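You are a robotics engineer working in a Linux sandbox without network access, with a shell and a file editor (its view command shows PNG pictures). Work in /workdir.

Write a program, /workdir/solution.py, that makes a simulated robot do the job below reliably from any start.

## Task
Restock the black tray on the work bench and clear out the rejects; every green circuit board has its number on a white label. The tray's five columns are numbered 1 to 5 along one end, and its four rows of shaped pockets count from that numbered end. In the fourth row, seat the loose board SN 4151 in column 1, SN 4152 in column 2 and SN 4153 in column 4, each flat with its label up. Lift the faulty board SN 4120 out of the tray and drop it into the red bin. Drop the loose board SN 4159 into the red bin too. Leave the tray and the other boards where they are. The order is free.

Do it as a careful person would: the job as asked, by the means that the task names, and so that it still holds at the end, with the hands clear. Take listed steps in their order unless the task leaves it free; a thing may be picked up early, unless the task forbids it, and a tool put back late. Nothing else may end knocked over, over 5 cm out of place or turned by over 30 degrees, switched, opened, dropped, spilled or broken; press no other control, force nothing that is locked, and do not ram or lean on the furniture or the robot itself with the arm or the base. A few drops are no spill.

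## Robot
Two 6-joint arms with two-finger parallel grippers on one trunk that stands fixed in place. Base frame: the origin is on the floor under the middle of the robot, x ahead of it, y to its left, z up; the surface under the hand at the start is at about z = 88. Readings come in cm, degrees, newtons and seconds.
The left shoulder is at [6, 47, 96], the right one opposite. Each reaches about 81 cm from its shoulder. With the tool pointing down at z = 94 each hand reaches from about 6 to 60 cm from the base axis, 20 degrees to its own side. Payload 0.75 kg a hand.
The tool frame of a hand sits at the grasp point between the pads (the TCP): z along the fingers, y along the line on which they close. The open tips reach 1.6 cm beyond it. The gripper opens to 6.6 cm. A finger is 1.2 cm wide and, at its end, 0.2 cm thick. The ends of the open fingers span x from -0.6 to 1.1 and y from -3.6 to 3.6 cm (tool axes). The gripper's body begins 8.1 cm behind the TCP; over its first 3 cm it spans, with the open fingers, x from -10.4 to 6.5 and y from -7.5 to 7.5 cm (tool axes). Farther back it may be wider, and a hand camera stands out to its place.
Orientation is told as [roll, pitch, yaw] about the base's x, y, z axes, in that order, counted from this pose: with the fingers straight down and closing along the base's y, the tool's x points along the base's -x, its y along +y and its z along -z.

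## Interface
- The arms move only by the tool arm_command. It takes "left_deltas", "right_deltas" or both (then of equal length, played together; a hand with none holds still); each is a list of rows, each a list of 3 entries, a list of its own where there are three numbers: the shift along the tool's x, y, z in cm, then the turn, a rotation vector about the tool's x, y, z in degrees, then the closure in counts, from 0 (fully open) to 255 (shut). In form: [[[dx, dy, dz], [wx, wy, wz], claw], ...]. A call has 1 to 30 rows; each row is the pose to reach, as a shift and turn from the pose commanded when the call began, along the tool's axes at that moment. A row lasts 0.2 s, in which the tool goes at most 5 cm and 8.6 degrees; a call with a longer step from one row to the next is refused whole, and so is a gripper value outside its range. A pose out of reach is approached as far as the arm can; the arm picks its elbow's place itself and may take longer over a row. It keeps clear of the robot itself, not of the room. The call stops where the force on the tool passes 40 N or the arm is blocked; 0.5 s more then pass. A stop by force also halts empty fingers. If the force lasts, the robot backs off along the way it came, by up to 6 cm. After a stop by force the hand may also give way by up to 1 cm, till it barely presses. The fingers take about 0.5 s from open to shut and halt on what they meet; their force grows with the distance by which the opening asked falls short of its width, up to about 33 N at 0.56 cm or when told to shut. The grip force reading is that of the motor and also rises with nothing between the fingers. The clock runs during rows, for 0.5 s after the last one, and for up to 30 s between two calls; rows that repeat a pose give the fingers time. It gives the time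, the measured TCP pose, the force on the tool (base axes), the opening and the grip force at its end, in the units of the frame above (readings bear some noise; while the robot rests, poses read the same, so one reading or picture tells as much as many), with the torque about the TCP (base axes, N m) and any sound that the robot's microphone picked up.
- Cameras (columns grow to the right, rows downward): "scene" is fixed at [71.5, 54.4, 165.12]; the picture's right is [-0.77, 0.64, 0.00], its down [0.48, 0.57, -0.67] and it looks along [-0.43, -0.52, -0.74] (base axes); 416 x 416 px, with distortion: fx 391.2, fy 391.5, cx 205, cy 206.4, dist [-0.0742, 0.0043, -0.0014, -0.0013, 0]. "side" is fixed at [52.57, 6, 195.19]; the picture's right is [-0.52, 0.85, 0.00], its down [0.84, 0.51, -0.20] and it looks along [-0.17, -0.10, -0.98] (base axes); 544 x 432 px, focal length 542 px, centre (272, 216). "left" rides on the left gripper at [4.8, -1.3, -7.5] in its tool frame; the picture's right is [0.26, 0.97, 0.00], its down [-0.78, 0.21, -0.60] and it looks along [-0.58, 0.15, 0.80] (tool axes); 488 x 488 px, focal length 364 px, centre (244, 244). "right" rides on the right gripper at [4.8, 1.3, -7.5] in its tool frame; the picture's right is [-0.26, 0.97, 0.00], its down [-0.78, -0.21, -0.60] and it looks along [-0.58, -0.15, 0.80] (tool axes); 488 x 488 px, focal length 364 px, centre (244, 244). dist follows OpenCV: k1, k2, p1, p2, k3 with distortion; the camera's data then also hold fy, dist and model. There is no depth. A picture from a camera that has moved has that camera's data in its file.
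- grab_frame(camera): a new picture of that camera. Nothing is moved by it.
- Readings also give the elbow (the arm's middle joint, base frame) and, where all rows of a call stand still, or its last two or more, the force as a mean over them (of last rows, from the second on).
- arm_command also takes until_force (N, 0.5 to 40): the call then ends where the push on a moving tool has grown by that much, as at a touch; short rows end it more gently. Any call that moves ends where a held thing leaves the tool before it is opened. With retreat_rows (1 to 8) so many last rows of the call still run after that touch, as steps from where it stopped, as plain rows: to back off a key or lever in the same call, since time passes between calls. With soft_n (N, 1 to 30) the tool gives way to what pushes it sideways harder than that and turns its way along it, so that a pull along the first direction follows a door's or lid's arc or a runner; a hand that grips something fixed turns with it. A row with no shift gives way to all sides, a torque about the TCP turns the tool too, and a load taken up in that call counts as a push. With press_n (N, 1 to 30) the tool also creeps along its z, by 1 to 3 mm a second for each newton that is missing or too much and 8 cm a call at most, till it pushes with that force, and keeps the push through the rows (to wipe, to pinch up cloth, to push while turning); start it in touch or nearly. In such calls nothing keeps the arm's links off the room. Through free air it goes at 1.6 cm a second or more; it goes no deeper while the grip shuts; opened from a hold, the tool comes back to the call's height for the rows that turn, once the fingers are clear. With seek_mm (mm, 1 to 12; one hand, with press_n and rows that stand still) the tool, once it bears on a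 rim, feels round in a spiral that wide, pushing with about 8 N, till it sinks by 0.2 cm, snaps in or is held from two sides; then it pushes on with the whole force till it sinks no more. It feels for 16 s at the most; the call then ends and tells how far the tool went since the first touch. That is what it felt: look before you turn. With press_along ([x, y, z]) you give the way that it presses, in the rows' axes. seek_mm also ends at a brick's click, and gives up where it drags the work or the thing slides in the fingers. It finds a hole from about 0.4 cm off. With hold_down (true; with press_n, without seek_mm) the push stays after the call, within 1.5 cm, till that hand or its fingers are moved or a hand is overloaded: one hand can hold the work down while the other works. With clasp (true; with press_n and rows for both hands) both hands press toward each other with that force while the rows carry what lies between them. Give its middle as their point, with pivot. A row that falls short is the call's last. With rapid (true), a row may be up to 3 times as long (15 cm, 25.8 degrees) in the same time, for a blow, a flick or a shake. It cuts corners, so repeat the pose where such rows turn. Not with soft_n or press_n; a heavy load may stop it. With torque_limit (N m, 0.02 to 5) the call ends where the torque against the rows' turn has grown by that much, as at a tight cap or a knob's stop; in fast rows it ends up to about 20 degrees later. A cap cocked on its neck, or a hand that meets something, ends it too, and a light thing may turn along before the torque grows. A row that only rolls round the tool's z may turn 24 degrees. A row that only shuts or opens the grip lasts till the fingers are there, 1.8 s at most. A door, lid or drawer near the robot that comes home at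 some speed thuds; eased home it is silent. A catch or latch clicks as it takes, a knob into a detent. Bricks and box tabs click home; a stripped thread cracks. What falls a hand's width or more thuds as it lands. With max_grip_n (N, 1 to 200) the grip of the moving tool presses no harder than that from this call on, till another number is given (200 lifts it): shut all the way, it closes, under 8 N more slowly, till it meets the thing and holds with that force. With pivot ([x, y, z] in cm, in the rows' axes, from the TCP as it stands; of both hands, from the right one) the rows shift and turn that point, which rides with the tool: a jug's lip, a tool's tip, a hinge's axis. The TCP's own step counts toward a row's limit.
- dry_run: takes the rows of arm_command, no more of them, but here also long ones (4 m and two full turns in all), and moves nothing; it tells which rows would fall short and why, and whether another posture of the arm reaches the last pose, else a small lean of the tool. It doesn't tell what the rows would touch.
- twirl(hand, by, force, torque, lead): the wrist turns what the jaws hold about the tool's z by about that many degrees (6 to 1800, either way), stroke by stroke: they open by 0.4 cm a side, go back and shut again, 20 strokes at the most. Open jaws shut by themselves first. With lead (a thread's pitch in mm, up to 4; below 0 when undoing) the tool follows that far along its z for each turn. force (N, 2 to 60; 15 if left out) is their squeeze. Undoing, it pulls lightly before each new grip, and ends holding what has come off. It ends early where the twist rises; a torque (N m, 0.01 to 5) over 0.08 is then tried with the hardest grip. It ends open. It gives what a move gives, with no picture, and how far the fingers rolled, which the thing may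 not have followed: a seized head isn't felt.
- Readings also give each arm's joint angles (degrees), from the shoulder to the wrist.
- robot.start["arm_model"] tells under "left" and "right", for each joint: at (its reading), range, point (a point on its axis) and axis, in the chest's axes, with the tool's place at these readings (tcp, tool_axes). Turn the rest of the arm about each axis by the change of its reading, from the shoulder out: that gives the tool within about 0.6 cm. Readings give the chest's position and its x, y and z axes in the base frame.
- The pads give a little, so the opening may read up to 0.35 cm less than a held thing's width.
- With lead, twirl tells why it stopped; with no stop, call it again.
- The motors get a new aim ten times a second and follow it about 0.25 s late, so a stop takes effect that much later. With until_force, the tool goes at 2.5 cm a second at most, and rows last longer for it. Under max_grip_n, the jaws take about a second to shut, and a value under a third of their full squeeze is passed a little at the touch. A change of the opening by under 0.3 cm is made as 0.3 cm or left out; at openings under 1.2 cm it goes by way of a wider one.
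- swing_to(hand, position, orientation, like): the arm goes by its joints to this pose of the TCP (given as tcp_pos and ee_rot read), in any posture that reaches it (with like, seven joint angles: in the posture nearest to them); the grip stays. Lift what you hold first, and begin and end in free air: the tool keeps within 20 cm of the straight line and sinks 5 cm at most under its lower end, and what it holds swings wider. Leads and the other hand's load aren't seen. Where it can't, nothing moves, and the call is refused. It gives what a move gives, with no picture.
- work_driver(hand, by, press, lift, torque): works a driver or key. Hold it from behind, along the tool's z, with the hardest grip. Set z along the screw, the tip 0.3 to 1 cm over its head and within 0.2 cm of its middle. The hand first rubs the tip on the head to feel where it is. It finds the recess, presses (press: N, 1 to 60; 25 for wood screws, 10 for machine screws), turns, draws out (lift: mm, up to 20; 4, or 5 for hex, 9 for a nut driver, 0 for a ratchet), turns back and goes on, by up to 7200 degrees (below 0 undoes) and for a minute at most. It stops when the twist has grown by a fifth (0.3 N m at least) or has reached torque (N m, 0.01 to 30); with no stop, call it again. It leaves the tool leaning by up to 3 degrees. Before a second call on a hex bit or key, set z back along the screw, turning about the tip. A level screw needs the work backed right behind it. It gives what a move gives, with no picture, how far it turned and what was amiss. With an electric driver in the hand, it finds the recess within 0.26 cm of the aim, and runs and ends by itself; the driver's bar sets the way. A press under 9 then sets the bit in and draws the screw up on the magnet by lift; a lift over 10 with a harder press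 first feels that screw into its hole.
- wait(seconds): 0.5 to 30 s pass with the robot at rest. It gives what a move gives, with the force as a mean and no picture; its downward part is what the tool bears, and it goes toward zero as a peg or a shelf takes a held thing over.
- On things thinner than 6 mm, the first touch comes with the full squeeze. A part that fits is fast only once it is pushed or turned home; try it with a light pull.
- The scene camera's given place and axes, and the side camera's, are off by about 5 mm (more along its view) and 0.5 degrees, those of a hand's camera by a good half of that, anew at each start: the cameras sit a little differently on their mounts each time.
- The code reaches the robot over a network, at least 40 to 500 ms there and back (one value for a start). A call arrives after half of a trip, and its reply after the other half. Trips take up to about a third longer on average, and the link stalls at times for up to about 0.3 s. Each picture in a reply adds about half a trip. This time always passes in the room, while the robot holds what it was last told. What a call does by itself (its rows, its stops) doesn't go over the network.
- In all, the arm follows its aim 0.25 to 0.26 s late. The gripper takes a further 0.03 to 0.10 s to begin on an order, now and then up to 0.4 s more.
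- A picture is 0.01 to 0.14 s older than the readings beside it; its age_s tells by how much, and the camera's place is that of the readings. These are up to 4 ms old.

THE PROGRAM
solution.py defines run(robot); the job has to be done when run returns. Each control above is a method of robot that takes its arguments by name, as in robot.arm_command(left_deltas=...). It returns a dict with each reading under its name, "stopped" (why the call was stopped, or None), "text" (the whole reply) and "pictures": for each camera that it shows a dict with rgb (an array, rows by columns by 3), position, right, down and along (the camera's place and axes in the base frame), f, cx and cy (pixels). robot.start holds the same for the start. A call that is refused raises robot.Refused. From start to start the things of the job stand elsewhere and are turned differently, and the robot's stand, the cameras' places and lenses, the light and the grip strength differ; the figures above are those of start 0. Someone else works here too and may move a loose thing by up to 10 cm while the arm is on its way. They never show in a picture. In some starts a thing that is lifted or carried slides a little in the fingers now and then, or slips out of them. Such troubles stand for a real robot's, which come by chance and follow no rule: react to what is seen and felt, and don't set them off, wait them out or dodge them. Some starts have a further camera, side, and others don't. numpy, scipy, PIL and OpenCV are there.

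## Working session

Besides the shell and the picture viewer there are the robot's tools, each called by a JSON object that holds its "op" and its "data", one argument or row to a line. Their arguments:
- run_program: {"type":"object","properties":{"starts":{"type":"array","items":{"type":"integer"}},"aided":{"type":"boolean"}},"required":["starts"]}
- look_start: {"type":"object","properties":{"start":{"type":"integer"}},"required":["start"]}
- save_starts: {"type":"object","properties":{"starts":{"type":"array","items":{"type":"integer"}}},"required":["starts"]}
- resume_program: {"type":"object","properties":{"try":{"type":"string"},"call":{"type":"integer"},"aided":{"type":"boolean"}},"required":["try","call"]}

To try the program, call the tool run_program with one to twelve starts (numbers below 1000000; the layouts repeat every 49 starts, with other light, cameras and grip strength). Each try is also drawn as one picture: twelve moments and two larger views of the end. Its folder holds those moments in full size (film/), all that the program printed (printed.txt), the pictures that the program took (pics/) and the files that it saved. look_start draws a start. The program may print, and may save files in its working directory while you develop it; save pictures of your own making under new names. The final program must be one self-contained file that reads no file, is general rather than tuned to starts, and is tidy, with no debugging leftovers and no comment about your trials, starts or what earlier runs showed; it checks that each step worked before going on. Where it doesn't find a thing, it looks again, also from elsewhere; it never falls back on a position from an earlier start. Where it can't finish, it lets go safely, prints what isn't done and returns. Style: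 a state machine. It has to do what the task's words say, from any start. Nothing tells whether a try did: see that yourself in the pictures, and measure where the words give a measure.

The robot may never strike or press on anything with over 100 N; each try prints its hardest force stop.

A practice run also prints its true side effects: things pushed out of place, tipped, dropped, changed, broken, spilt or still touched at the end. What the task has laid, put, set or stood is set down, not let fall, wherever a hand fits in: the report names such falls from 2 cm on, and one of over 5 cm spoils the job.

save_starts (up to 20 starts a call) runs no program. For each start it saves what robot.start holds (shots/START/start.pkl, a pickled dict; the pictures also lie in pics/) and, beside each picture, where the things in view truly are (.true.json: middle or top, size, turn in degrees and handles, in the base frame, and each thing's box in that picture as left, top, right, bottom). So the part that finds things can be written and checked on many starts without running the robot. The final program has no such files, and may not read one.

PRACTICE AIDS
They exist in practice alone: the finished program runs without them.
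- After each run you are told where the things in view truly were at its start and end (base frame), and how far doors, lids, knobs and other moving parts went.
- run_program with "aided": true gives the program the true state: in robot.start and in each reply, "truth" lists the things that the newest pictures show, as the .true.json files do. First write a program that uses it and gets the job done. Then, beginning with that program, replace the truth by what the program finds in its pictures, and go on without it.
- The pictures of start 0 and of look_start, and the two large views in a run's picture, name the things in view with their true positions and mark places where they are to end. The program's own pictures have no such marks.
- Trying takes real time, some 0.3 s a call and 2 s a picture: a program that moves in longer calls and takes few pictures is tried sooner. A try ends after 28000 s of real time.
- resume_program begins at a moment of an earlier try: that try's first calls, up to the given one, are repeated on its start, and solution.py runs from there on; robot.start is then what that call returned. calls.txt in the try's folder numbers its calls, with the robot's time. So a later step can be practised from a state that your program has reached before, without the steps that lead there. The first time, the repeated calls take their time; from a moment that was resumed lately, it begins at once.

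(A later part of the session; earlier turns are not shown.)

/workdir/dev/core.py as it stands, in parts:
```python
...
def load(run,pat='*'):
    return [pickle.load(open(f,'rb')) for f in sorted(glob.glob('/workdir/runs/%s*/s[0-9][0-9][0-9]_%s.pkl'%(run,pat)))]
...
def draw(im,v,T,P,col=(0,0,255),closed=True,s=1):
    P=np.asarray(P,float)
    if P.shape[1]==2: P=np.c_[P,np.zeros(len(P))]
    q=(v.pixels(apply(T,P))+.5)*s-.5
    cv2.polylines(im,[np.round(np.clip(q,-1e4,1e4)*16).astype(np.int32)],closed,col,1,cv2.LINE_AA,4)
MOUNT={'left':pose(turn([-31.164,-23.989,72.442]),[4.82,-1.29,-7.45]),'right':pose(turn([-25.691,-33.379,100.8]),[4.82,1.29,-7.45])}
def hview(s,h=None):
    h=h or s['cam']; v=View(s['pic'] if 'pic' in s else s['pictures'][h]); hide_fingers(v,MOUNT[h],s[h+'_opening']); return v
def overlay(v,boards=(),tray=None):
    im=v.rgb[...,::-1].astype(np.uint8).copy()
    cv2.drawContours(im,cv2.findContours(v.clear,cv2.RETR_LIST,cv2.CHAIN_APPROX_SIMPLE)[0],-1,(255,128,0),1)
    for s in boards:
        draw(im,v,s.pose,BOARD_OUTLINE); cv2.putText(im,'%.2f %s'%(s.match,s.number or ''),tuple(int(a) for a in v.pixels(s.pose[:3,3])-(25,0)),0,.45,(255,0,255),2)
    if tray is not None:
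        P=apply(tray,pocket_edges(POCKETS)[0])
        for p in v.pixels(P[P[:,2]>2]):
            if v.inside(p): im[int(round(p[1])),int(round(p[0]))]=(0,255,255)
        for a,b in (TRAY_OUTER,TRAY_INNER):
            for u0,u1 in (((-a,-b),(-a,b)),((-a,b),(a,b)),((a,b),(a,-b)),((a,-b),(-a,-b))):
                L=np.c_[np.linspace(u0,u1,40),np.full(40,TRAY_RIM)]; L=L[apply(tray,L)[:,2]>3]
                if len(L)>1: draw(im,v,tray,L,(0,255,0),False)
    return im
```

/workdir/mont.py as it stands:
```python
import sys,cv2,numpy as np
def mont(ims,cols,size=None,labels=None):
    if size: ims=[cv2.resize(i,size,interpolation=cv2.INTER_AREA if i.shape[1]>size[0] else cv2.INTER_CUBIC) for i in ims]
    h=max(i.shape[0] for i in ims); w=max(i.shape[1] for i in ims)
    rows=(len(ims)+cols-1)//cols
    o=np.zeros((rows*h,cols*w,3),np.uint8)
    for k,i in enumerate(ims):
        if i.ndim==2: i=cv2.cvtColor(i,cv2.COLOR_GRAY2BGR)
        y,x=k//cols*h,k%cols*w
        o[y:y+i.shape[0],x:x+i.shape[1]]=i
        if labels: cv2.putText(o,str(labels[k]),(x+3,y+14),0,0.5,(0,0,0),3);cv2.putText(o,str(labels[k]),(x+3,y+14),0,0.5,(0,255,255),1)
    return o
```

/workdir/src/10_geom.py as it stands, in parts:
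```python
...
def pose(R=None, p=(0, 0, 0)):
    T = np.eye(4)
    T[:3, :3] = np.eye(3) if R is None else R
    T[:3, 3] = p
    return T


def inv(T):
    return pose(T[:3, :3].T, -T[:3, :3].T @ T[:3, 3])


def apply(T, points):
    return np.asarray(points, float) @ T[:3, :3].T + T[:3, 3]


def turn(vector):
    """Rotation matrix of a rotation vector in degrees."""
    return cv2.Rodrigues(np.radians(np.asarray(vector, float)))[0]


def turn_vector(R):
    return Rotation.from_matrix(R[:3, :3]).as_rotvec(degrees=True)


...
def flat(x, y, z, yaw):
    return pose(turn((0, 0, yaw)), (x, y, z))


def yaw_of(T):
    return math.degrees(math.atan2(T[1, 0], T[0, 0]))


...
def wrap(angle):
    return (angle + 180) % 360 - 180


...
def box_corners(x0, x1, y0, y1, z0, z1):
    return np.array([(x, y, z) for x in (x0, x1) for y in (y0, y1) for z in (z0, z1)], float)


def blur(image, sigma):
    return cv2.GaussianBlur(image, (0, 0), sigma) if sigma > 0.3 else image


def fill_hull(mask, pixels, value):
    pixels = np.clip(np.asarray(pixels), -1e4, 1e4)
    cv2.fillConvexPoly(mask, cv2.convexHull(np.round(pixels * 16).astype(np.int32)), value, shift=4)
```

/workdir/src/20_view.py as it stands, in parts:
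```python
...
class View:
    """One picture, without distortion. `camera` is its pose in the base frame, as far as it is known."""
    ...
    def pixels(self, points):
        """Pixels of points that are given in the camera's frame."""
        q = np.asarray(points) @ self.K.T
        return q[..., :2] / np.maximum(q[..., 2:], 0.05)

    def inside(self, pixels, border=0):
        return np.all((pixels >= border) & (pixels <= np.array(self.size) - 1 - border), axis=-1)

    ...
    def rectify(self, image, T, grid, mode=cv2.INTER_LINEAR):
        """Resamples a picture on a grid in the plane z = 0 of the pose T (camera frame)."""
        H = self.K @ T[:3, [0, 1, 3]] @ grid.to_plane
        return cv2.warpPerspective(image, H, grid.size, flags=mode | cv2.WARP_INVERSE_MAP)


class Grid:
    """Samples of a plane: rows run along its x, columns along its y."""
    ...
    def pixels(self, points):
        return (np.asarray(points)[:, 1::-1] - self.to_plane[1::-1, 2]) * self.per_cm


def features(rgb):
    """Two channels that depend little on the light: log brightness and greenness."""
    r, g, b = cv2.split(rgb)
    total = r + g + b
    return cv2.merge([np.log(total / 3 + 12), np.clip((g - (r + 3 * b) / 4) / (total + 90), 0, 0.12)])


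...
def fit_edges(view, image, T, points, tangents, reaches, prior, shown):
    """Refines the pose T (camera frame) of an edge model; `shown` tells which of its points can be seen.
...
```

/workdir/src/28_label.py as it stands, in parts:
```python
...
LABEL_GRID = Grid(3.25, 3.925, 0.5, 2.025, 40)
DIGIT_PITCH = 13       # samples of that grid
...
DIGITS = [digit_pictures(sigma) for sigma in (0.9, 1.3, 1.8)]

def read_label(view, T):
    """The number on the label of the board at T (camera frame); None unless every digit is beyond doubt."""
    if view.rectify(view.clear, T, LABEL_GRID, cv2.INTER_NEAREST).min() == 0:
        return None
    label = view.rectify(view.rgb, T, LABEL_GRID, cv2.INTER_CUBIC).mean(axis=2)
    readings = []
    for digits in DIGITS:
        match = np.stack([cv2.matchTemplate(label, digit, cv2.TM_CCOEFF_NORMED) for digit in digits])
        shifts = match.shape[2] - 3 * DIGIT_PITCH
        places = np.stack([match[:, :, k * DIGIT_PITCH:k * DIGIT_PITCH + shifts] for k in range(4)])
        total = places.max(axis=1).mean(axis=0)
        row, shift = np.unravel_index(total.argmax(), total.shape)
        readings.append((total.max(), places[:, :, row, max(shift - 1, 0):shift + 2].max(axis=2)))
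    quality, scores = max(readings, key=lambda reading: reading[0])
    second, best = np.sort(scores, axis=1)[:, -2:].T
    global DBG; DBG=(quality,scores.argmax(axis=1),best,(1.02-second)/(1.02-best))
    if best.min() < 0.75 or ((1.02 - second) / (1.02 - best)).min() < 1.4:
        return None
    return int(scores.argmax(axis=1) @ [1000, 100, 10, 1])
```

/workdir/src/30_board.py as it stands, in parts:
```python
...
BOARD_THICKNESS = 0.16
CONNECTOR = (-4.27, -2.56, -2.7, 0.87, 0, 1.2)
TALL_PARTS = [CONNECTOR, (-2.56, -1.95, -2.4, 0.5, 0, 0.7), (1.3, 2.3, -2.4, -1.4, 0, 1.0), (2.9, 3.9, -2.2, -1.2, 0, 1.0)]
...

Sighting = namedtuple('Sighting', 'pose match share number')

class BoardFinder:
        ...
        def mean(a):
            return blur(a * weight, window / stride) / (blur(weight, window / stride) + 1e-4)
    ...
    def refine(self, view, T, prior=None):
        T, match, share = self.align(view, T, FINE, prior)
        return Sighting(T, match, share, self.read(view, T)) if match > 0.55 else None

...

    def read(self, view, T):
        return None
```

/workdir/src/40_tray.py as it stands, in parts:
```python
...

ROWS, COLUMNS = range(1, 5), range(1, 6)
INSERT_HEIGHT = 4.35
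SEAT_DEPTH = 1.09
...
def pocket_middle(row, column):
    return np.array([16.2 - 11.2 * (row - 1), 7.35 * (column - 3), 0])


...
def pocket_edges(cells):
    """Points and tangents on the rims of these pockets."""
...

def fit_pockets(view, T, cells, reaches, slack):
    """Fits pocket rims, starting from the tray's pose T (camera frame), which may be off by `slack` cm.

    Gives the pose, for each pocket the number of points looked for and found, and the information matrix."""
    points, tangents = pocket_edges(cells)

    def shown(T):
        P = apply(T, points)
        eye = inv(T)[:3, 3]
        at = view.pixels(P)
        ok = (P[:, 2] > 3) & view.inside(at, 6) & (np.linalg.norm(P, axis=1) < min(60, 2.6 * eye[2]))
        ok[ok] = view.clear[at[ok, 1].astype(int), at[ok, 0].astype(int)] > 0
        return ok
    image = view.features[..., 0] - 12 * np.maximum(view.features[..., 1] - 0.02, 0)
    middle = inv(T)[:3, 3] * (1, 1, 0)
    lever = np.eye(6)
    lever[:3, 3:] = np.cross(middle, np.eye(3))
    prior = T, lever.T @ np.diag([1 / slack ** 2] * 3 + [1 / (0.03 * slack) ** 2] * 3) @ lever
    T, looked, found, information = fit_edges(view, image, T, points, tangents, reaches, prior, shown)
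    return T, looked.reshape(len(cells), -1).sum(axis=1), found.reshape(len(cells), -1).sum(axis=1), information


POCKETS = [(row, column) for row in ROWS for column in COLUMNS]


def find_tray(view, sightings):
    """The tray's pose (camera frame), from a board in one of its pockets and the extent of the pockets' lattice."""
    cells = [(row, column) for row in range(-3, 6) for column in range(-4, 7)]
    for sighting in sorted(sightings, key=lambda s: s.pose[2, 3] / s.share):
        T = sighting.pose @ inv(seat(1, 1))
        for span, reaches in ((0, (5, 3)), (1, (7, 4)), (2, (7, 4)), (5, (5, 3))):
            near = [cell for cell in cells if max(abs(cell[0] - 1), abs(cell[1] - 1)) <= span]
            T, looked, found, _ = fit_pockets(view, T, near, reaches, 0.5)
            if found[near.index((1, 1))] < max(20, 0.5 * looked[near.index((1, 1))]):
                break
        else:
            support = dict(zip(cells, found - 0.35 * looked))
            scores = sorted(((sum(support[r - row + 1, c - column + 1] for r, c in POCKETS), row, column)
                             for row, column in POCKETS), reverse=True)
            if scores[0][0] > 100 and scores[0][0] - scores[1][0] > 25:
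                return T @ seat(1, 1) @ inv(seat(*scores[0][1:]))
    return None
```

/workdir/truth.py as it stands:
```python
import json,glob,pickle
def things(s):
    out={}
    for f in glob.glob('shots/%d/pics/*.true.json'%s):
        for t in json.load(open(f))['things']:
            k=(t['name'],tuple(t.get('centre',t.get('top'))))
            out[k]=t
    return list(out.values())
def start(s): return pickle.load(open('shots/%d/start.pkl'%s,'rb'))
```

View /workdir/v/a.png

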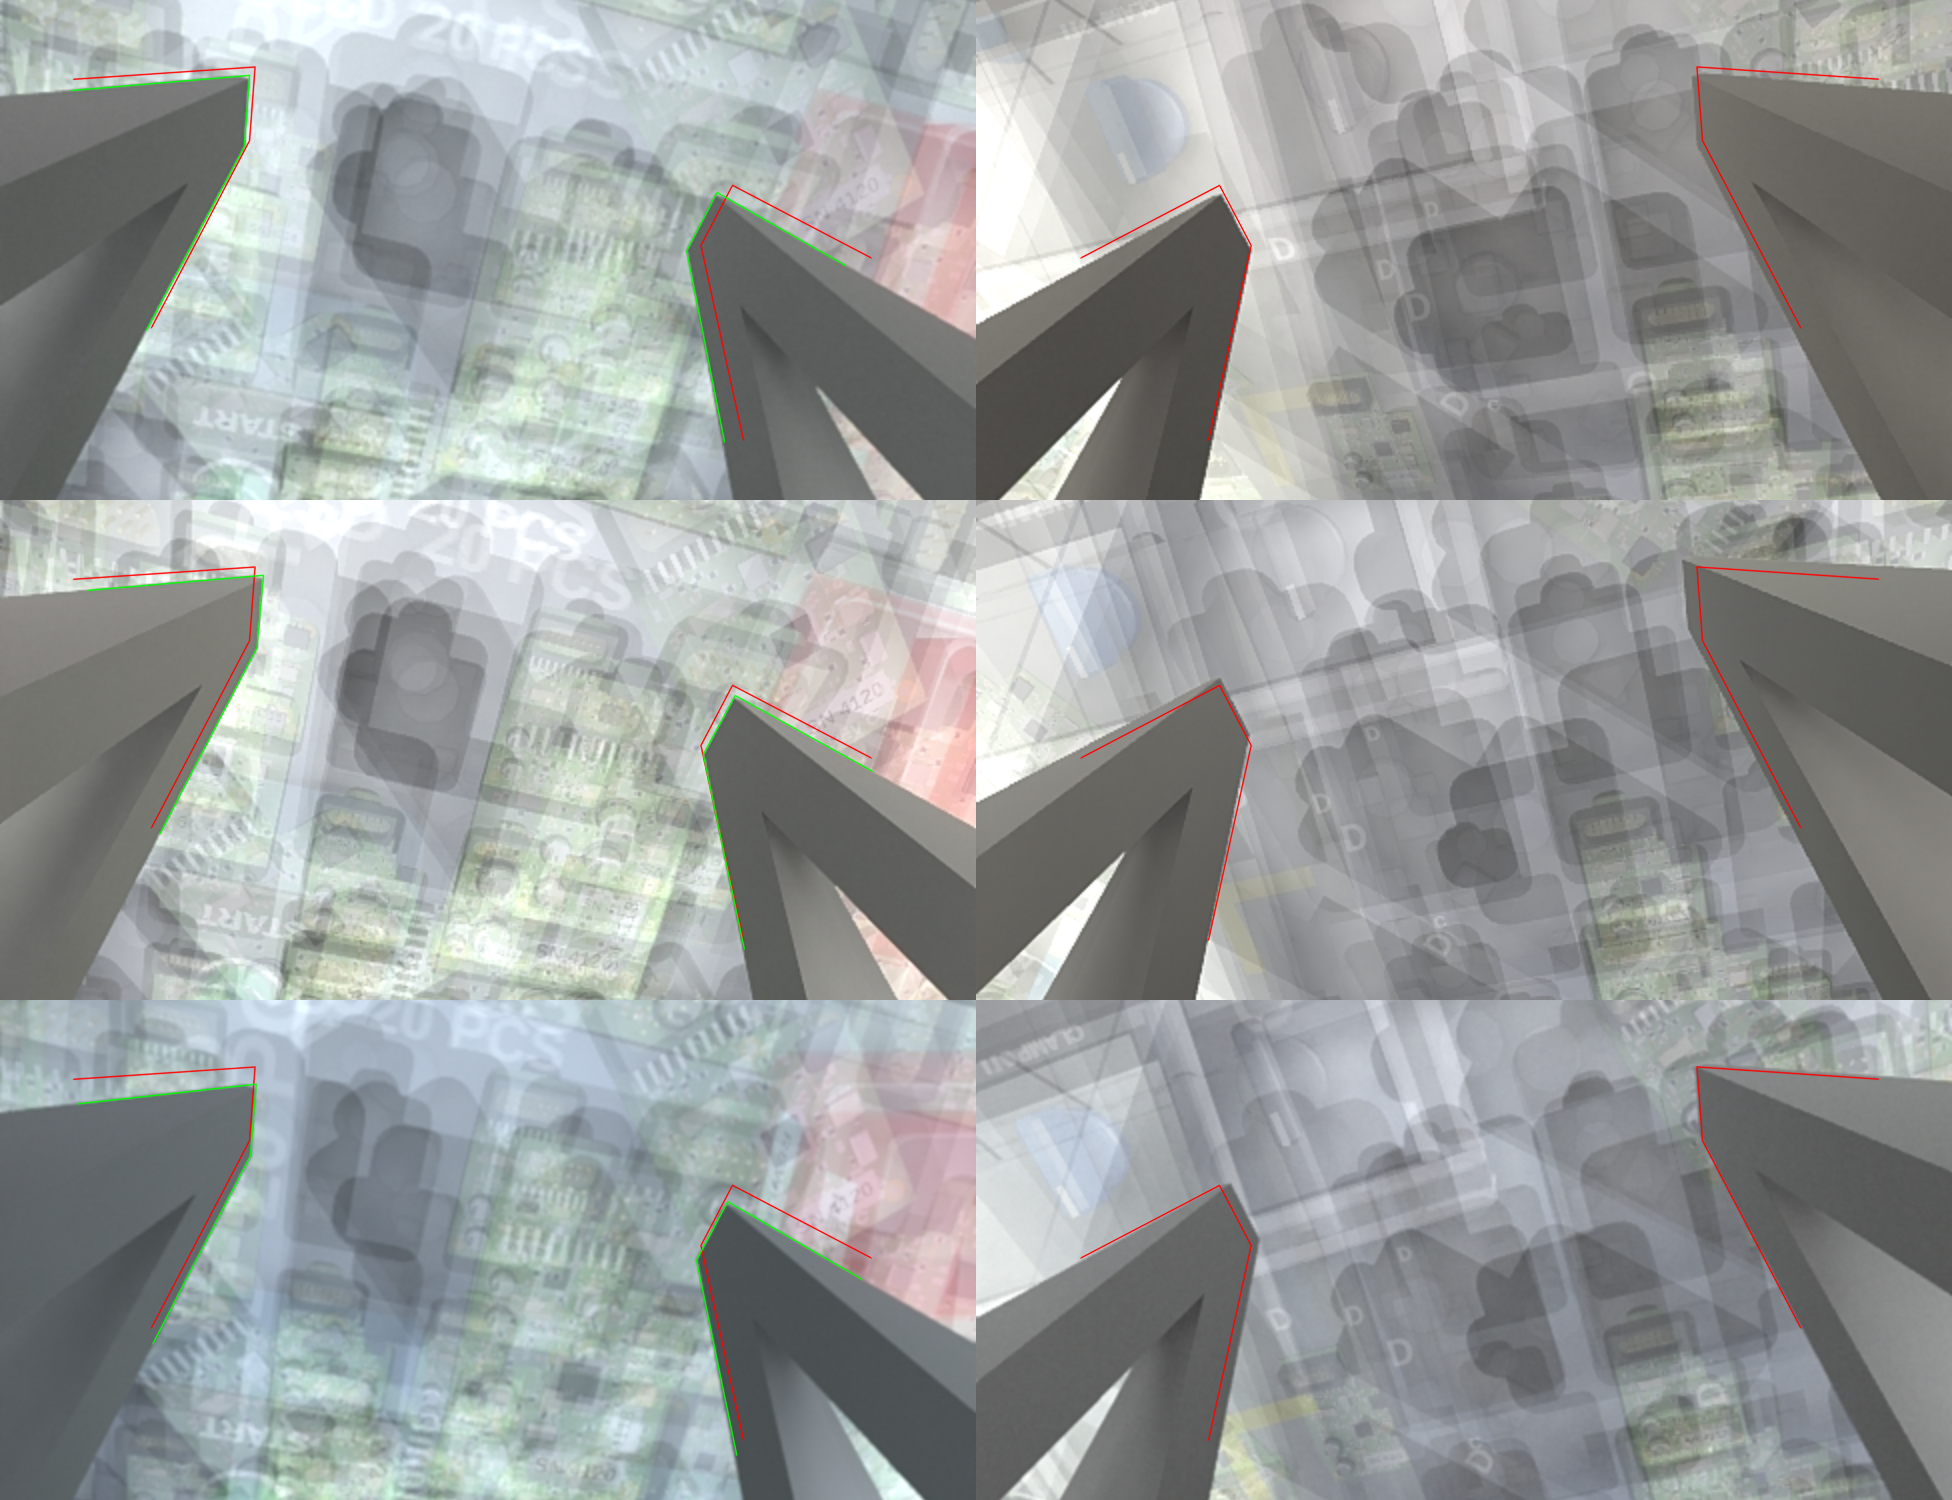

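```bash
cd /workdir; df -h . /tmp | cat; python3 - <<'E'
import re
def sub(f,a,b):
    s=open(f).read(); assert a in s,(f,a); open(f,'w').write(s.replace(a,b))
s=open('src/28_label.py').read()
s=s[:s.index('def read_label')]+'''def read_label(view, T):
    """Evidence for the ten digits in each of the four places of a label; T is the board's pose (camera frame)."""
    worth = min((28 - np.linalg.norm(apply(T, (3.6, 1.2, 0))) * 364 / view.K[0, 0]) / 8, 1.5)
    if worth <= 0 or view.rectify(view.clear, T, LABEL_GRID, cv2.INTER_NEAREST).min() == 0:
        return np.zeros((4, 10))
    label = view.rectify(view.rgb, T, LABEL_GRID, cv2.INTER_CUBIC).mean(axis=2)
    readings = []
    for digits in DIGITS:
        match = np.stack([cv2.matchTemplate(label, digit, cv2.TM_CCOEFF_NORMED) for digit in digits])
        shifts = match.shape[2] - 3 * DIGIT_PITCH
        places = np.stack([match[:, :, k * DIGIT_PITCH:k * DIGIT_PITCH + shifts] for k in range(4)])
        total = places.max(axis=1).mean(axis=0)
        row, shift = np.unravel_index(total.argmax(), total.shape)
        readings.append(places[:, :, row, max(shift - 1, 0):shift + 2].max(axis=2))
    scores = max(readings, key=lambda reading: reading.max(axis=1).mean())
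    return -np.log(1.02 - scores) * worth * (scores.max(axis=1).min() > 0.68)


def number_from(evidence):
    """The number that the evidence shows, or None while a digit is in doubt."""
    second, best = np.sort(evidence, axis=1)[:, -2:].T
    return int(evidence.argmax(axis=1) @ [1000, 100, 10, 1]) if (best - second).min() > 0.4 else None

'''
open('src/28_label.py','w').write(s)
sub('src/30_board.py',"'pose match share number'","'pose match share'")
sub('src/30_board.py',"Sighting(T, match, share, self.read(view, T))","Sighting(T, match, share)")
sub('src/30_board.py','''
    def read(self, view, T):
        return None
''','')
sub('dev/core.py',"'%.2f %s'%(s.match,s.number or '')","'%.2f'%s.match")
sub('src/10_geom.py','''def yaw_of''','''def raised(T, height):
    return pose(T[:3, :3], T[:3, 3] + (0, 0, height))


def between(A, B, share):
    return pose(A[:3, :3] @ turn(share * turn_vector(A[:3, :3].T @ B[:3, :3])), A[:3, 3] + share * (B[:3, 3] - A[:3, 3]))


def rotation_of(axes):
    """The rotation whose x, y and z axes are these rounded rows."""
    u, _, v = np.linalg.svd(np.array(axes, float).T)
    return u @ v


def yaw_of''')
sub('src/10_geom.py','''def blur''','''def box_distance(points, x0, x1, y0, y1, z0, z1):
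    """The least distance of these points from a box; below zero inside it."""
    out = np.maximum(np.array([x0, y0, z0]) - points, points - np.array([x1, y1, z1]))
    return float((np.linalg.norm(np.maximum(out, 0), axis=1) + np.minimum(out.max(axis=1), 0)).min())


def blur''')
E
cat > src/25_hand.py <<'E'
# ---------------------------------------------------------------- the hand (tool frame)

FULL_OPENING = 6.6
TIP = np.array([0.37, 0, 1.66])
WRIST = np.array([0, 0, -20.0])
# Sections of a finger: z, its span in x, and its span in y counted from half the opening.
FINGER = [(1.66, -0.2, 0.95, 0.0, 0.15), (-2.2, -1.4, 2.1, 0.28, 2.1), (-4.6, -2.2, 3.3, 0.4, 2.7),
          (-6.0, -2.3, 2.8, 0.4, 2.7)]
# Faces of the gripper's body that look toward the fingertips: spans in x and y, and z.
BODY_FACES = [(-2.7, 2.7, -7.5, 7.5, -8.0), (3.0, 6.5, -3.0, 3.0, -6.5), (-10.4, -4.0, -4.5, 4.5, -9.5)]
BODY = np.array([(x, y, z) for x0, x1, y0, y1, z in BODY_FACES
                 for x in np.linspace(x0, x1, 5) for y in np.linspace(y0, y1, 11)])


def downward(pitch, yaw):
    """Orientation of a tool that points down; with a pitch above zero its camera looks more steeply."""
    return turn((0, 0, yaw)) @ turn((0, pitch, 0)) @ np.diag([-1.0, 1, -1])


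def finger_corners(opening, side):
    return np.array([(x, side * (opening / 2 + y), z) for z, x0, x1, y0, y1 in FINGER for x in (x0, x1) for y in (y0, y1)])


def hand_points(opening):
    """Points on the edges of the fingers and on the gripper's body."""
    fingers = [finger_corners(opening, side) for side in (-1, 1)]
    return np.vstack([BODY] + [c[:-4] + u * (c[4:] - c[:-4]) for c in fingers for u in np.linspace(0, 1, 7)])


def hide_fingers(view, mount, opening):
    """Marks the fingers in a hand camera's picture; `mount` is the camera's pose in the tool frame."""
    for side in (-1, 1):
        corners = finger_corners(opening, side)
        for k in range(0, len(corners) - 4, 4):
            fill_hull(view.clear, view.pixels(apply(inv(mount), corners[k:k + 8])), 0)
    view.clear = cv2.erode(view.clear, np.ones((9, 9), np.uint8))


def fit_mount(views, mount):
    """The camera's pose on the hand, from the outline of the open fingers; None if that isn't clear."""
    weights = [np.exp(4 * (blur(view.features[..., 0], 12) - 5)) for view in views]
    backlit = sum(w * view.features[..., 0] for w, view in zip(weights, views)) / sum(weights)
    points, tangents = [], []
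    for side in (-1, 1):
        back, front = np.array([(-0.15, side * 3.32, 1.66), (0.9, side * 3.32, 1.66)])
        flank = (0.78, side * 0.84, -3) if side * mount[1, 3] > 0 else (0.89, side * 0.22, -3)
        for a, b in ((back + (-0.89, side * 0.22, -3), back), (back, front), (front, front + flank)):
            points += [a + u * (b - a) for u in np.linspace(0.12, 0.88, 12)]
            tangents += [side * (a - b) / np.linalg.norm(a - b)] * 12
    prior = inv(mount), np.diag([1 / 0.2 ** 2] * 3 + [1 / 0.004 ** 2] * 3)
    T, _, found, _ = fit_edges(views[0], backlit, inv(mount), np.array(points), np.array(tangents), (18, 9, 4, 3), prior,
                               lambda T: np.ones(len(points), bool))
    return inv(T) if found.reshape(6, 12).mean(axis=1).min() > 0.6 else None

E
cat > src/45_bin.py <<'E'
# ---------------------------------------------------------------- the bin
# Bin frame: origin in the middle of its foot, x along its long side.

BIN_RIM, BIN_FOOT, BIN_HEIGHT, BIN_WALL = (8.0, 5.75), (7.0, 4.8), 6.0, 0.9


def find_bin(view, bench):
    """The pose (base frame) of the red bin and how much of its outline the picture confirms, or None."""
    r, g, b = cv2.split(blur(view.rgb, 1))
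    red = ((r - np.maximum(g, b) > 0.2 * (r + 30)) & (view.clear > 0)).astype(np.uint8)
    eye = view.camera[:3, 3]
    grid = Grid(eye[0] - 45, eye[0] + 45, eye[1] - 45, eye[1] + 45, 3)
    T = inv(view.camera) @ flat(0, 0, bench + BIN_HEIGHT, 0)
    seen = view.rectify(view.clear, T, grid, cv2.INTER_NEAREST) * (T[2, 0] * grid.x + T[2, 1] * grid.y + T[2, 3] > 3)
    red = view.rectify(red, T, grid, cv2.INTER_NEAREST) * seen
    count, labels, stats, _ = cv2.connectedComponentsWithStats(cv2.dilate(red, np.ones((9, 9), np.uint8)))
    red *= labels == 1 + np.argmax(stats[1:, cv2.CC_STAT_AREA]) if count > 1 else False
    if red.sum() < 30 * grid.per_cm ** 2:
        return None
    patch = np.zeros_like(red)
    fill_hull(patch, np.argwhere(red)[:, ::-1], 1)
    patch *= seen
    corners = np.array([(sx * x, sy * y, z) for (x, y), z in ((BIN_RIM, BIN_HEIGHT), (BIN_FOOT, 0))
                        for sx in (-1, 1) for sy in (-1, 1)])

    def overlap(place):
        P = apply(flat(place[0], place[1], bench, place[2]), corners)
        outline = np.zeros_like(red)
        fill_hull(outline, grid.pixels(eye + (P - eye) * (eye[2] - bench - BIN_HEIGHT) / (eye[2] - P[:, 2:])), 1)
        both = cv2.countNonZero(outline & patch)
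        return both / cv2.countNonZero(outline & seen | patch), both / max(cv2.countNonZero(outline), 1)

    def climb(place):
        for size in (2, 1, 0.5, 0.25, 0.12):
            steps = size * np.vstack([np.zeros(3), np.diag([1, 1, 6]), -np.diag([1, 1, 6])])
            for _ in range(8):
                step = max(steps, key=lambda step: overlap(place + step)[0])
                place = place + step
                if not step.any():
                    break
        return place
    middle = grid.x[patch > 0].mean(), grid.y[patch > 0].mean()
    place = max((climb(np.array([*middle, yaw])) for yaw in (0, 45, 90, 135)), key=overlap)
    agreement, share = overlap(place)
    return flat(place[0], place[1], bench, place[2]), share * (agreement > 0.88)

E
cat > dev/t14.py <<'E'
from core import *
from truth import *
ims=[]
for s in range(24):
    S=start(s); b=[t for t in things(s) if t['name']=='rework bin'][0]
    for cam in ('left','side'):
        v=hview(S,'left') if cam=='left' else View(S['pictures'][cam])
        t=time.time(); r=find_bin(v,88); t=time.time()-t
        if r is None: print(s,cam,None,end=' | '); continue
        print(s,cam,r[0][:2,3]-b['centre'][:2],'%.0f'%((yaw_of(r[0])-b['yaw']+90)%180-90),'%.2f %.2fs'%(r[1],t),end=' | ')
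        if cam=='left':
            im=overlay(v); T=inv(v.camera)@r[0]
            for (x,y),z in ((BIN_RIM,6),(BIN_FOOT,0)): draw(im,v,T,[(-x,-y,z),(-x,y,z),(x,y,z),(x,-y,z)],(0,255,0))
            ims.append(im)
    print()
cv2.imwrite('v/a.png',mont(ims[:12],4,size=(400,400)))
for st in (0,3,13):
  for h in ('left','right'):
    vs=[View(s['pic']) for s in load('005_start%d'%st) if s['cam']==h and s[h+'_opening']>6.5]
    print(st,h,[None if m is None else (m[:3,3]-MOUNT[h][:3,3]).round(2) for m in (fit_mount(sub,MOUNT[h]) for sub in (vs,vs[:3],vs[-1:]))])
E
python3 dev/t14.py
```

```text
Filesystem      Size  Used Avail Use% Mounted on
/dev/vda        252G  1.8G   80G   3% /
/dev/vda        252G  1.8G   80G   3% /
0 left [ 0.03 -0.31] 0 0.83 0.03s | 0 side [1.27 2.41] 3 0.00 0.02s | 
1 left [ 0.02 -1.68] -3 0.43 0.02s | 1 side [0.01 0.79] -2 0.99 0.02s | 
2 left [0.12 1.63] 3 0.34 0.02s | 2 side [0.77 0.05] 1 0.99 0.02s | 
3 left [-0.32 -0.22] 0 0.59 0.02s | 3 side [0.77 0.04] -1 0.99 0.02s | 
4 left [ 0.6  -0.47] -3 0.47 0.02s | 4 side [0.21 0.72] 1 1.00 0.02s | 
5 left [-2.01 -1.26] 4 0.60 0.02s | 5 side [0.97 3.7 ] 9 0.00 0.02s | 
6 left [-0.36 -0.97] 3 0.65 0.01s | 6 side [-0.07 -0.6 ] 0 0.99 0.02s | 
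7 left [-2.56 -0.05] 2 0.31 0.02s | 7 side [0.35 0.04] -2 0.99 0.02s | 
8 left [-0.38  0.72] 0 0.78 0.02s | 8 side None | 
9 left [0.15 0.11] -2 0.53 0.02s | 9 side None | 
10 left None | 10 side [-0.27  0.05] -3 0.99 0.02s | 
11 left [ 1.42 -1.72] 0 0.29 0.02s | 11 side None | 
12 left None | 12 side [-0.26 -0.55] 2 1.00 0.02s | 
13 left [-1.35 -1.65] 1 0.62 0.02s | 13 side [ 0.46 -1.32] 1 0.98 0.02s | 
14 left [ 0.1 -1.4] 2 0.48 0.02s | 14 side [ 0.74 -0.56] 0 0.99 0.02s | 
15 left [1.23 1.6 ] 1 0.59 0.02s | 15 side [ 0.15 -0.12] -2 1.00 0.02s | 
16 left [-1.13  0.59] 2 0.23 0.02s | 16 side [-0.36 -1.67] 1 0.99 0.02s | 
17 left [-0.44 -1.08] 7 0.78 0.02s | 17 side [-0.24  0.36] 0 0.98 0.01s | 
18 left [-0.4 -1.6] 2 0.31 0.02s | 18 side [ 0.08 -0.99] 1 0.97 0.02s | 
19 left [-1.52 -0.24] 3 0.76 0.02s | 19 side [ 0.53 -0.94] -1 0.94 0.02s | 
20 left [-1.31  0.13] 4 0.75 0.02s | 20 side None | 
21 left [-2.44  2.28] 3 0.16 0.02s | 21 side [ 0.38 -0.5 ] 0 0.99 0.02s | 
22 left [-3.45 -2.29] 88 0.40 0.02s | 22 side [ 0.82 -0.62] -2 0.99 0.02s | 
23 left [-1.01 -1.79] -2 0.58 0.02s | 23 side [-0.46 -0.23] 1 1.00 0.02s | 
0 left [array([ 0.2 ,  0.1 , -0.15]), None, array([ 0.2 ,  0.09, -0.15])]
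0 right [array([ 0.1 ,  0.06, -0.07]), array([ 0.09,  0.06, -0.07]), array([ 0.1 ,  0.06, -0.07])]
3 left [array([ 0.1 , -0.1 , -0.01]), None, array([ 0.1 , -0.1 , -0.02])]
3 right [array([-0.01,  0.09, -0.35]), None, None]
13 left [array([ 0.23, -0.03,  0.01]), array([ 0.22, -0.02,  0.02]), array([ 0.23, -0.04, -0.  ])]
13 right [array([ 0.09, -0.03, -0.27]), array([ 0.08, -0.05, -0.25]), None]
```

View /workdir/v/a.png

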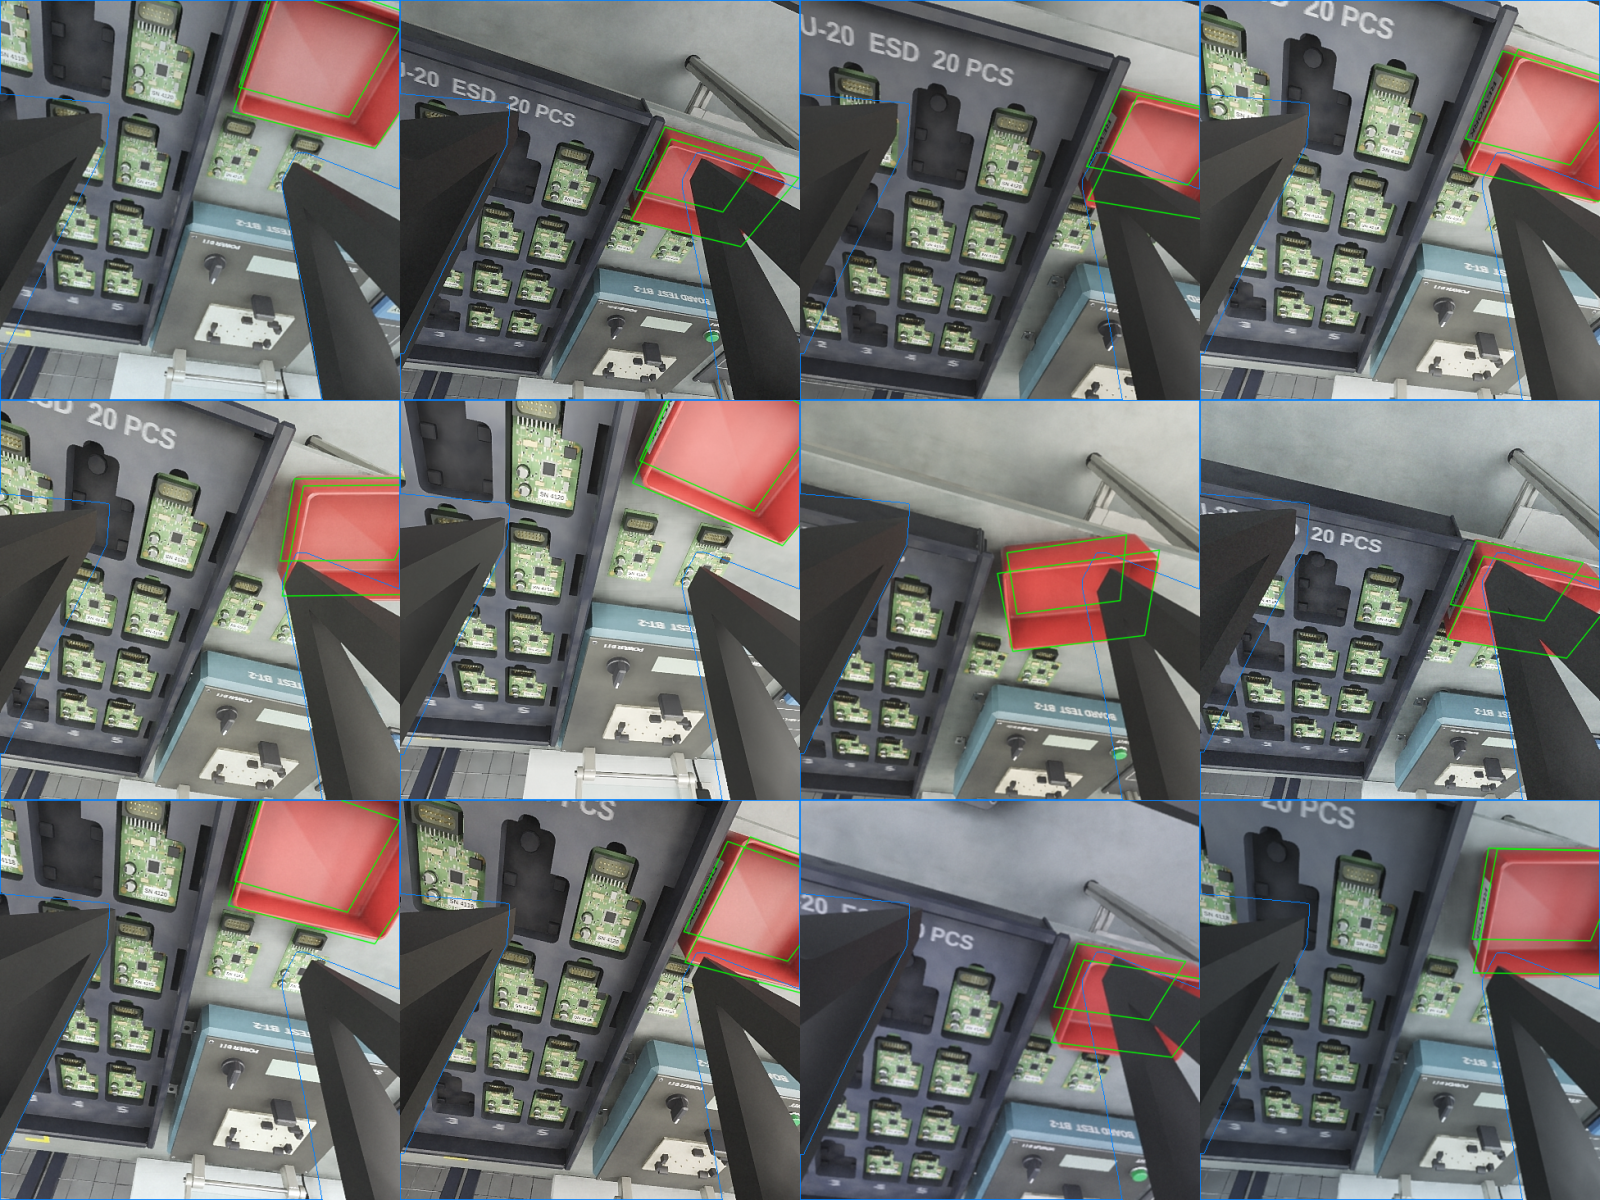

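```bash
cd /workdir; sed -i 's/(8.0, 5.75), (7.0, 4.8), 6.0, 0.9/(8.0, 5.75), (7.7, 5.45), 6.0, 0.6/' src/45_bin.py
cat > src/00_head.py <<'E'
"""Restocks the tray with three circuit boards and drops two rejects into the red bin.

The hand cameras find everything. The tray's pockets also serve to calibrate the arms' joints. Boards are held by their
connector, and each one is steered into its pocket with pictures that show the board and the pocket's rim together.
"""
import base64
import itertools
import math
from collections import namedtuple

import cv2
import numpy as np
from scipy.optimize import least_squares
from scipy.spatial.transform import Rotation

BIN = 'bin'
# Each board's number, whether it begins in the tray, and where it belongs: a pocket (row, column) or the bin.
ORDERS = [(4151, False, (4, 1)), (4152, False, (4, 2)), (4153, False, (4, 4)), (4159, False, BIN), (4120, True, BIN)]
BENCH = 88.0


class Setback(Exception):
    """A step didn't work."""

E
python3 - <<'E'
s=open('/workdir/src/40_tray.py').read()
a=s.index('def fit_pockets'); b=s.index('POCKETS = ')
s=s[:a]+'''def spread(point, shift, angle):
    """Covariance of a pose that is uncertain by `shift` cm and `angle` degrees about this point of its frame."""
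    lever = np.eye(6)
    lever[:3, 3:] = np.cross(np.eye(3), point)
    return lever @ np.diag([shift ** 2] * 3 + [math.radians(angle) ** 2] * 3) @ lever.T


def fit_pockets(view, T, cells, reaches, covariance):
    """Fits pocket rims, starting from the tray's pose T (camera frame) with this covariance.

    Gives the pose, for each pocket the number of points looked for and found, and the new covariance."""
    points, tangents = pocket_edges(cells)

    def shown(T):
        P = apply(T, points)
        at = view.pixels(P)
        ok = (P[:, 2] > 3) & view.inside(at, 6) & (np.linalg.norm(P, axis=1) < min(60, 2.6 * inv(T)[2, 3]))
        ok[ok] = view.clear[at[ok, 1].astype(int), at[ok, 0].astype(int)] > 0
        return ok
    image = view.features[..., 0] - 12 * np.maximum(view.features[..., 1] - 0.02, 0)
    prior = np.linalg.inv(covariance)
    T, looked, found, information = fit_edges(view, image, T, points, tangents, reaches, (T, prior), shown)
    return T, *(a.reshape(len(cells), -1).sum(axis=1) for a in (looked, found)), np.linalg.inv(prior + information / 4)


'''+s[b:]
s=s.replace("fit_pockets(view, T, near, reaches, 0.5)","fit_pockets(view, T, near, reaches, spread(pocket_middle(1, 1), 0.5, 1))")
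s=s.replace("POCKETS = [(row, column) for row in ROWS for column in COLUMNS]\n\n\n","")
s=s.replace("ROWS, COLUMNS = range(1, 5), range(1, 6)\n","POCKETS = [(row, column) for row in range(1, 5) for column in range(1, 6)]\n")
open('/workdir/src/40_tray.py','w').write(s+'\n')
E
cat > src/50_arm.py <<'E'
# ---------------------------------------------------------------- an arm

JOINTS = [0, 1, 3, 4, 5, 6]
SLACK = np.array([0.2, 0.9, 0.3, 0.2, 0.2, 0.2])           # how far friction makes a joint trail its command
JITTER = np.array([0.12, 0.25, 0.2, 0.15, 0.15, 0.15])     # how unevenly it follows a small step
ERROR_WEIGHTS = np.array([1, 1, 0.7, 2.5, 2.5, 4.5])       # per cm of shift and per radian of turn
REACH = 59.0                                               # from the shoulder to the wrist
CRUISE = BENCH + 9.5                                       # nothing that travels is lower than this
ROW_SHIFT, ROW_TURN = 2.2, 5.0


class Arm:
    """Moves one arm. Joint angles are as read; poses are true ones, with the joints' offsets allowed for."""

    def __init__(self, robot, name):
        self.robot, self.name, self.side = robot, name, 1 if name == 'left' else -1
        start, model = robot.start, robot.start['arm_model'][name]
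        chest = pose(rotation_of(start['chest axes']), start['chest position'])
        axes = np.array(model['axis'])[JOINTS] @ chest[:3, :3].T
        self.axes = axes / np.linalg.norm(axes, axis=1, keepdims=True)
        self.points = apply(chest, np.array(model['point'])[JOINTS])
        self.zero = np.array(model['at'])[JOINTS]
        self.zero_pose = chest @ pose(rotation_of(model['tool_axes']), model['tcp'])
        self.limits = np.array(model['range'])[JOINTS] + (4, -4)
        self.shoulder = self.points[1]
        self.offsets, self.slack = np.zeros(6), np.zeros(6)
        self.mount = MOUNTS[name]
        self.claw = round(255 * (1 - min(start[name + '_opening'] / FULL_OPENING, 1)))
        self.load = None        # pose of the held board in the tool frame
        self.read(start)

    def read(self, reply):
        """Takes in a reply; the finely read TCP makes up for the rounding of the joint angles."""
        joints = np.array(reply[self.name + '_joint angles'])[JOINTS]
        T, J = self.chain(joints)
        self.joints = joints + J[:3].T @ np.linalg.solve(J[:3] @ J[:3].T + 0.02 * np.eye(3),
                                                         reply[self.name + '_tcp_pos'] - T[:3, 3])
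        self.opening = reply[self.name + '_opening']

    # -- kinematics

    def chain(self, angles):
        """The tool's pose, and its shift and turn (radians) for a degree of each joint."""
        T, axes, points = np.eye(4), np.zeros((6, 3)), np.zeros((6, 3))
        for k, (axis, point) in enumerate(zip(self.axes, self.points)):
            axes[k], points[k] = T[:3, :3] @ axis, apply(T, point)
            R = turn(axis * (angles[k] - self.zero[k]))
            T = T @ pose(R, point - R @ point)
        T = T @ self.zero_pose
        return T, np.radians(np.c_[np.cross(axes, T[:3, 3] - points), axes].T)

    def tool_at(self, joints):
        return self.chain(joints + self.offsets)[0]

    @property
    def tool(self):
        return self.tool_at(self.joints)

    def solve(self, goal, joints=None):
        """Joint angles for a pose, nearest to the given ones if any; None where the joints can't get there."""
        fresh = joints is None
        if fresh:
            now, wanted = (apply(T, WRIST) - self.shoulder for T in (self.zero_pose, goal))
            swing = wrap(math.degrees(math.atan2(wanted[1], wanted[0]) - math.atan2(now[1], now[0])))
            joints = np.array([self.zero[0] + swing * self.axes[0, 2], 15, 70, 0, 95, 0])
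            T, J = self.chain(joints)
            joints[5] = yaw_of(inv(T) @ goal) * np.sign(J[3:, 5] @ T[:3, 2])
        for _ in range(30):
            T, J = self.chain(joints + self.offsets)
            error = np.r_[goal[:3, 3] - T[:3, 3], np.radians(turn_vector(goal[:3, :3] @ T[:3, :3].T))]
            step = np.linalg.lstsq(J, error, rcond=1e-6)[0]
            joints = joints + step / max(1, np.abs(step).max() / 15)
            if np.abs(step).max() < 0.02:
                joints = wrap(joints) if fresh else joints
                margin = 0 if fresh else 3.5
                return joints if np.all((joints > self.limits[:, 0] - margin) & (joints < self.limits[:, 1] + margin)) else None
        return None

    def stretch(self, T):
        return np.linalg.norm(apply(T, WRIST) - self.shoulder)

    def within_reach(self, T):
        """The pose, leant about the TCP as far as needed to bring the wrist within reach."""
        for _ in range(25):
            excess = self.stretch(T) - REACH
            if excess < 0.01:
                break
            axis = np.cross(T[:3, 2], apply(T, WRIST) - self.shoulder)
            T = pose(turn(axis / np.linalg.norm(axis) * min(2.8 * excess, 5)) @ T[:3, :3], T[:3, 3])
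        return T

    def aloft(self, T):
        """The pose, raised until the hand and its load are above everything on the bench."""
        points = hand_points(self.opening)
        if self.load is not None:
            points = np.vstack([points, apply(self.load, BOARD_BOX)])
        for _ in range(3):
            T = self.within_reach(T)
            T = raised(T, max(0, CRUISE - apply(T, points)[:, 2].min()))
        return self.within_reach(T)

    # -- motion

    def command(self, rows):
        try:
            reply = self.robot.arm_command(**{self.name + '_deltas': rows})
        except self.robot.Refused as refusal:
            raise Setback(f'the {self.name} arm refused a move: {refusal}')
        self.read(reply)
        if reply['stopped']:
            self.slack = np.zeros(6)
            raise Setback(f'the {self.name} arm was stopped: {reply["stopped"]}')

    def play(self, path):
        """One call through these joint angles, each joint commanded ahead by its slack."""
        origin = inv(self.chain(self.joints + self.slack)[0])
        poses, slack = [np.eye(4)], self.slack
        for before, joints in zip([self.joints, *path], path):
            slack = np.clip(slack + 15 * (joints - before), -SLACK, SLACK)
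            last, T = poses[-1], origin @ self.chain(joints + slack)[0]
            count = math.ceil(max(np.divide(gap(last, T), (4.5, 8))) + 1e-9)
            poses += [between(last, T, (k + 1) / count) for k in range(count)]
        self.command([[T[:3, 3].tolist(), turn_vector(T).tolist(), self.claw] for T in poses[1:] + poses[-1:] * 2])
        self.slack = path[-1] + slack - self.joints
        if gap(self.tool, self.tool_at(path[-1]))[0] > 2.5:
            raise Setback(f'the {self.name} arm fell short')
        self.slack = np.clip(self.slack, -SLACK, SLACK)

    def follow(self, path, pace=1.0):
        """Goes through these joint angles, easing in and out."""
        if any(joints is None for joints in path):
            raise Setback(f'the way is out of the {self.name} arm\'s reach')
        path = np.array([self.joints, *path])
        poses = [self.tool_at(joints) for joints in path]
        lengths = np.cumsum([0] + [max(np.divide(gap(A, B), (ROW_SHIFT, ROW_TURN))) / pace + 1e-6
                                   for A, B in zip(poses, poses[1:])])
        if lengths[-1] < 0.1:
            return
        parts = math.ceil(lengths[-1] / 15)
        for part in range(parts):
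            u = np.linspace(0, 1, math.ceil(1.5 * lengths[-1] / parts) + 2)[1:]
            at = (part + u * u * (3 - 2 * u)) * lengths[-1] / parts
            self.play(np.array([np.interp(at, lengths, column) for column in path.T]).T)

    def move(self, goal, pace=1.0):
        """Goes straight to a pose."""
        start, path = self.tool, [self.joints]
        count = math.ceil(max(np.divide(gap(start, goal), (1.5, 4))) + 1e-9)
        for k in range(count):
            if path[-1] is not None:
                path.append(self.solve(self.within_reach(between(start, goal, (k + 1) / count)), path[-1]))
        self.follow(path[1:], pace)

    def rise(self):
        self.move(self.aloft(self.tool), 0.6)

    def travel(self, goal):
        """Goes straight up, across above everything on the bench, and to the pose above `goal`."""
        goal = self.aloft(goal)
        turned = (self.solve(goal @ flat(0, 0, 0, yaw)) for yaw in (0, 5, -5, 10, -10))
        last = next((joints for joints in turned if joints is not None), None)
        if last is None:
            raise Setback(f'the place is out of the {self.name} arm\'s reach')
        self.rise()
        start, path = self.tool[:3, 3], []
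        for share in np.linspace(0, 1, 21)[1:]:
            joints = self.joints + share * (last - self.joints)
            path.append(self.solve(self.aloft(pose(self.tool_at(joints)[:3, :3], start + share * (goal[:3, 3] - start))), joints))
        self.follow(path)

    def miss(self, goal, focus):
        """The weighted error from the goal at the point `focus` of the tool, and how each joint changes it."""
        T, J = self.chain(self.joints + self.offsets)
        J[:3] += np.cross(J[3:].T, T[:3, :3] @ focus).T
        error = np.r_[apply(goal, focus) - apply(T, focus), np.radians(turn_vector(goal[:3, :3] @ T[:3, :3].T))]
        return error * ERROR_WEIGHTS, J * ERROR_WEIGHTS[:, None]

    def nudge(self, goal, focus):
        """One small step toward the goal, with only those joints whose move gains more than its jitter costs."""
        error, J = self.miss(goal, focus)
        best, least = None, error @ error
        for chosen in map(np.array, itertools.product((False, True), repeat=6)):
            if chosen.any():
                step = np.zeros(6)
                step[chosen] = np.linalg.lstsq(J[:, chosen], error, rcond=None)[0]
                noise = chosen * (JITTER + 0.15 * np.abs(np.sign(step) * SLACK - self.slack))
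                cost = np.sum((error - J @ step) ** 2) + np.sum((J * noise) ** 2)
                if cost < least and np.abs(step).max() < 6:
                    best, least = step, cost
        if best is not None:
            rows = math.ceil(np.linalg.norm(error) / 0.25)
            self.play([self.joints + best * (k + 1) / rows for k in range(rows)])
        return best is not None

    def settle(self, goal, focus, tolerance):
        """Goes straight to a pose nearby and corrects what friction leaves."""
        goal = self.within_reach(goal)
        if np.linalg.norm(self.miss(goal, focus)[0]) > 1.3:
            self.move(goal, 0.5)
        for _ in range(6):
            if np.linalg.norm(self.miss(goal, focus)[0]) < tolerance or not self.nudge(goal, focus):
                break

    def set_opening(self, width):
        claw = round(255 * (1 - width / FULL_OPENING))
        if claw != self.claw:
            self.claw = claw
            self.command([[[0, 0, 0], [0, 0, 0], claw]] * 4)

E
python3 - <<'E'
def sub(f,a,b):
    s=open(f).read(); assert a in s,(f,a); open(f,'w').write(s.replace(a,b))
sub('/workdir/src/25_hand.py','''

def downward''','''MOUNTS = {'left': pose(turn((-31.164, -23.989, 72.442)), (4.82, -1.29, -7.45)),
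          'right': pose(turn((-25.691, -33.379, 100.8)), (4.82, 1.29, -7.45))}


def downward''')
sub('/workdir/src/30_board.py','''CONNECTOR = ''','''BOARD_BOX = box_corners(-4.6, 4.6, -2.9, 2.9, -BOARD_THICKNESS, 1.2)
CONNECTOR = ''')
E
```

```text
(no output)
```

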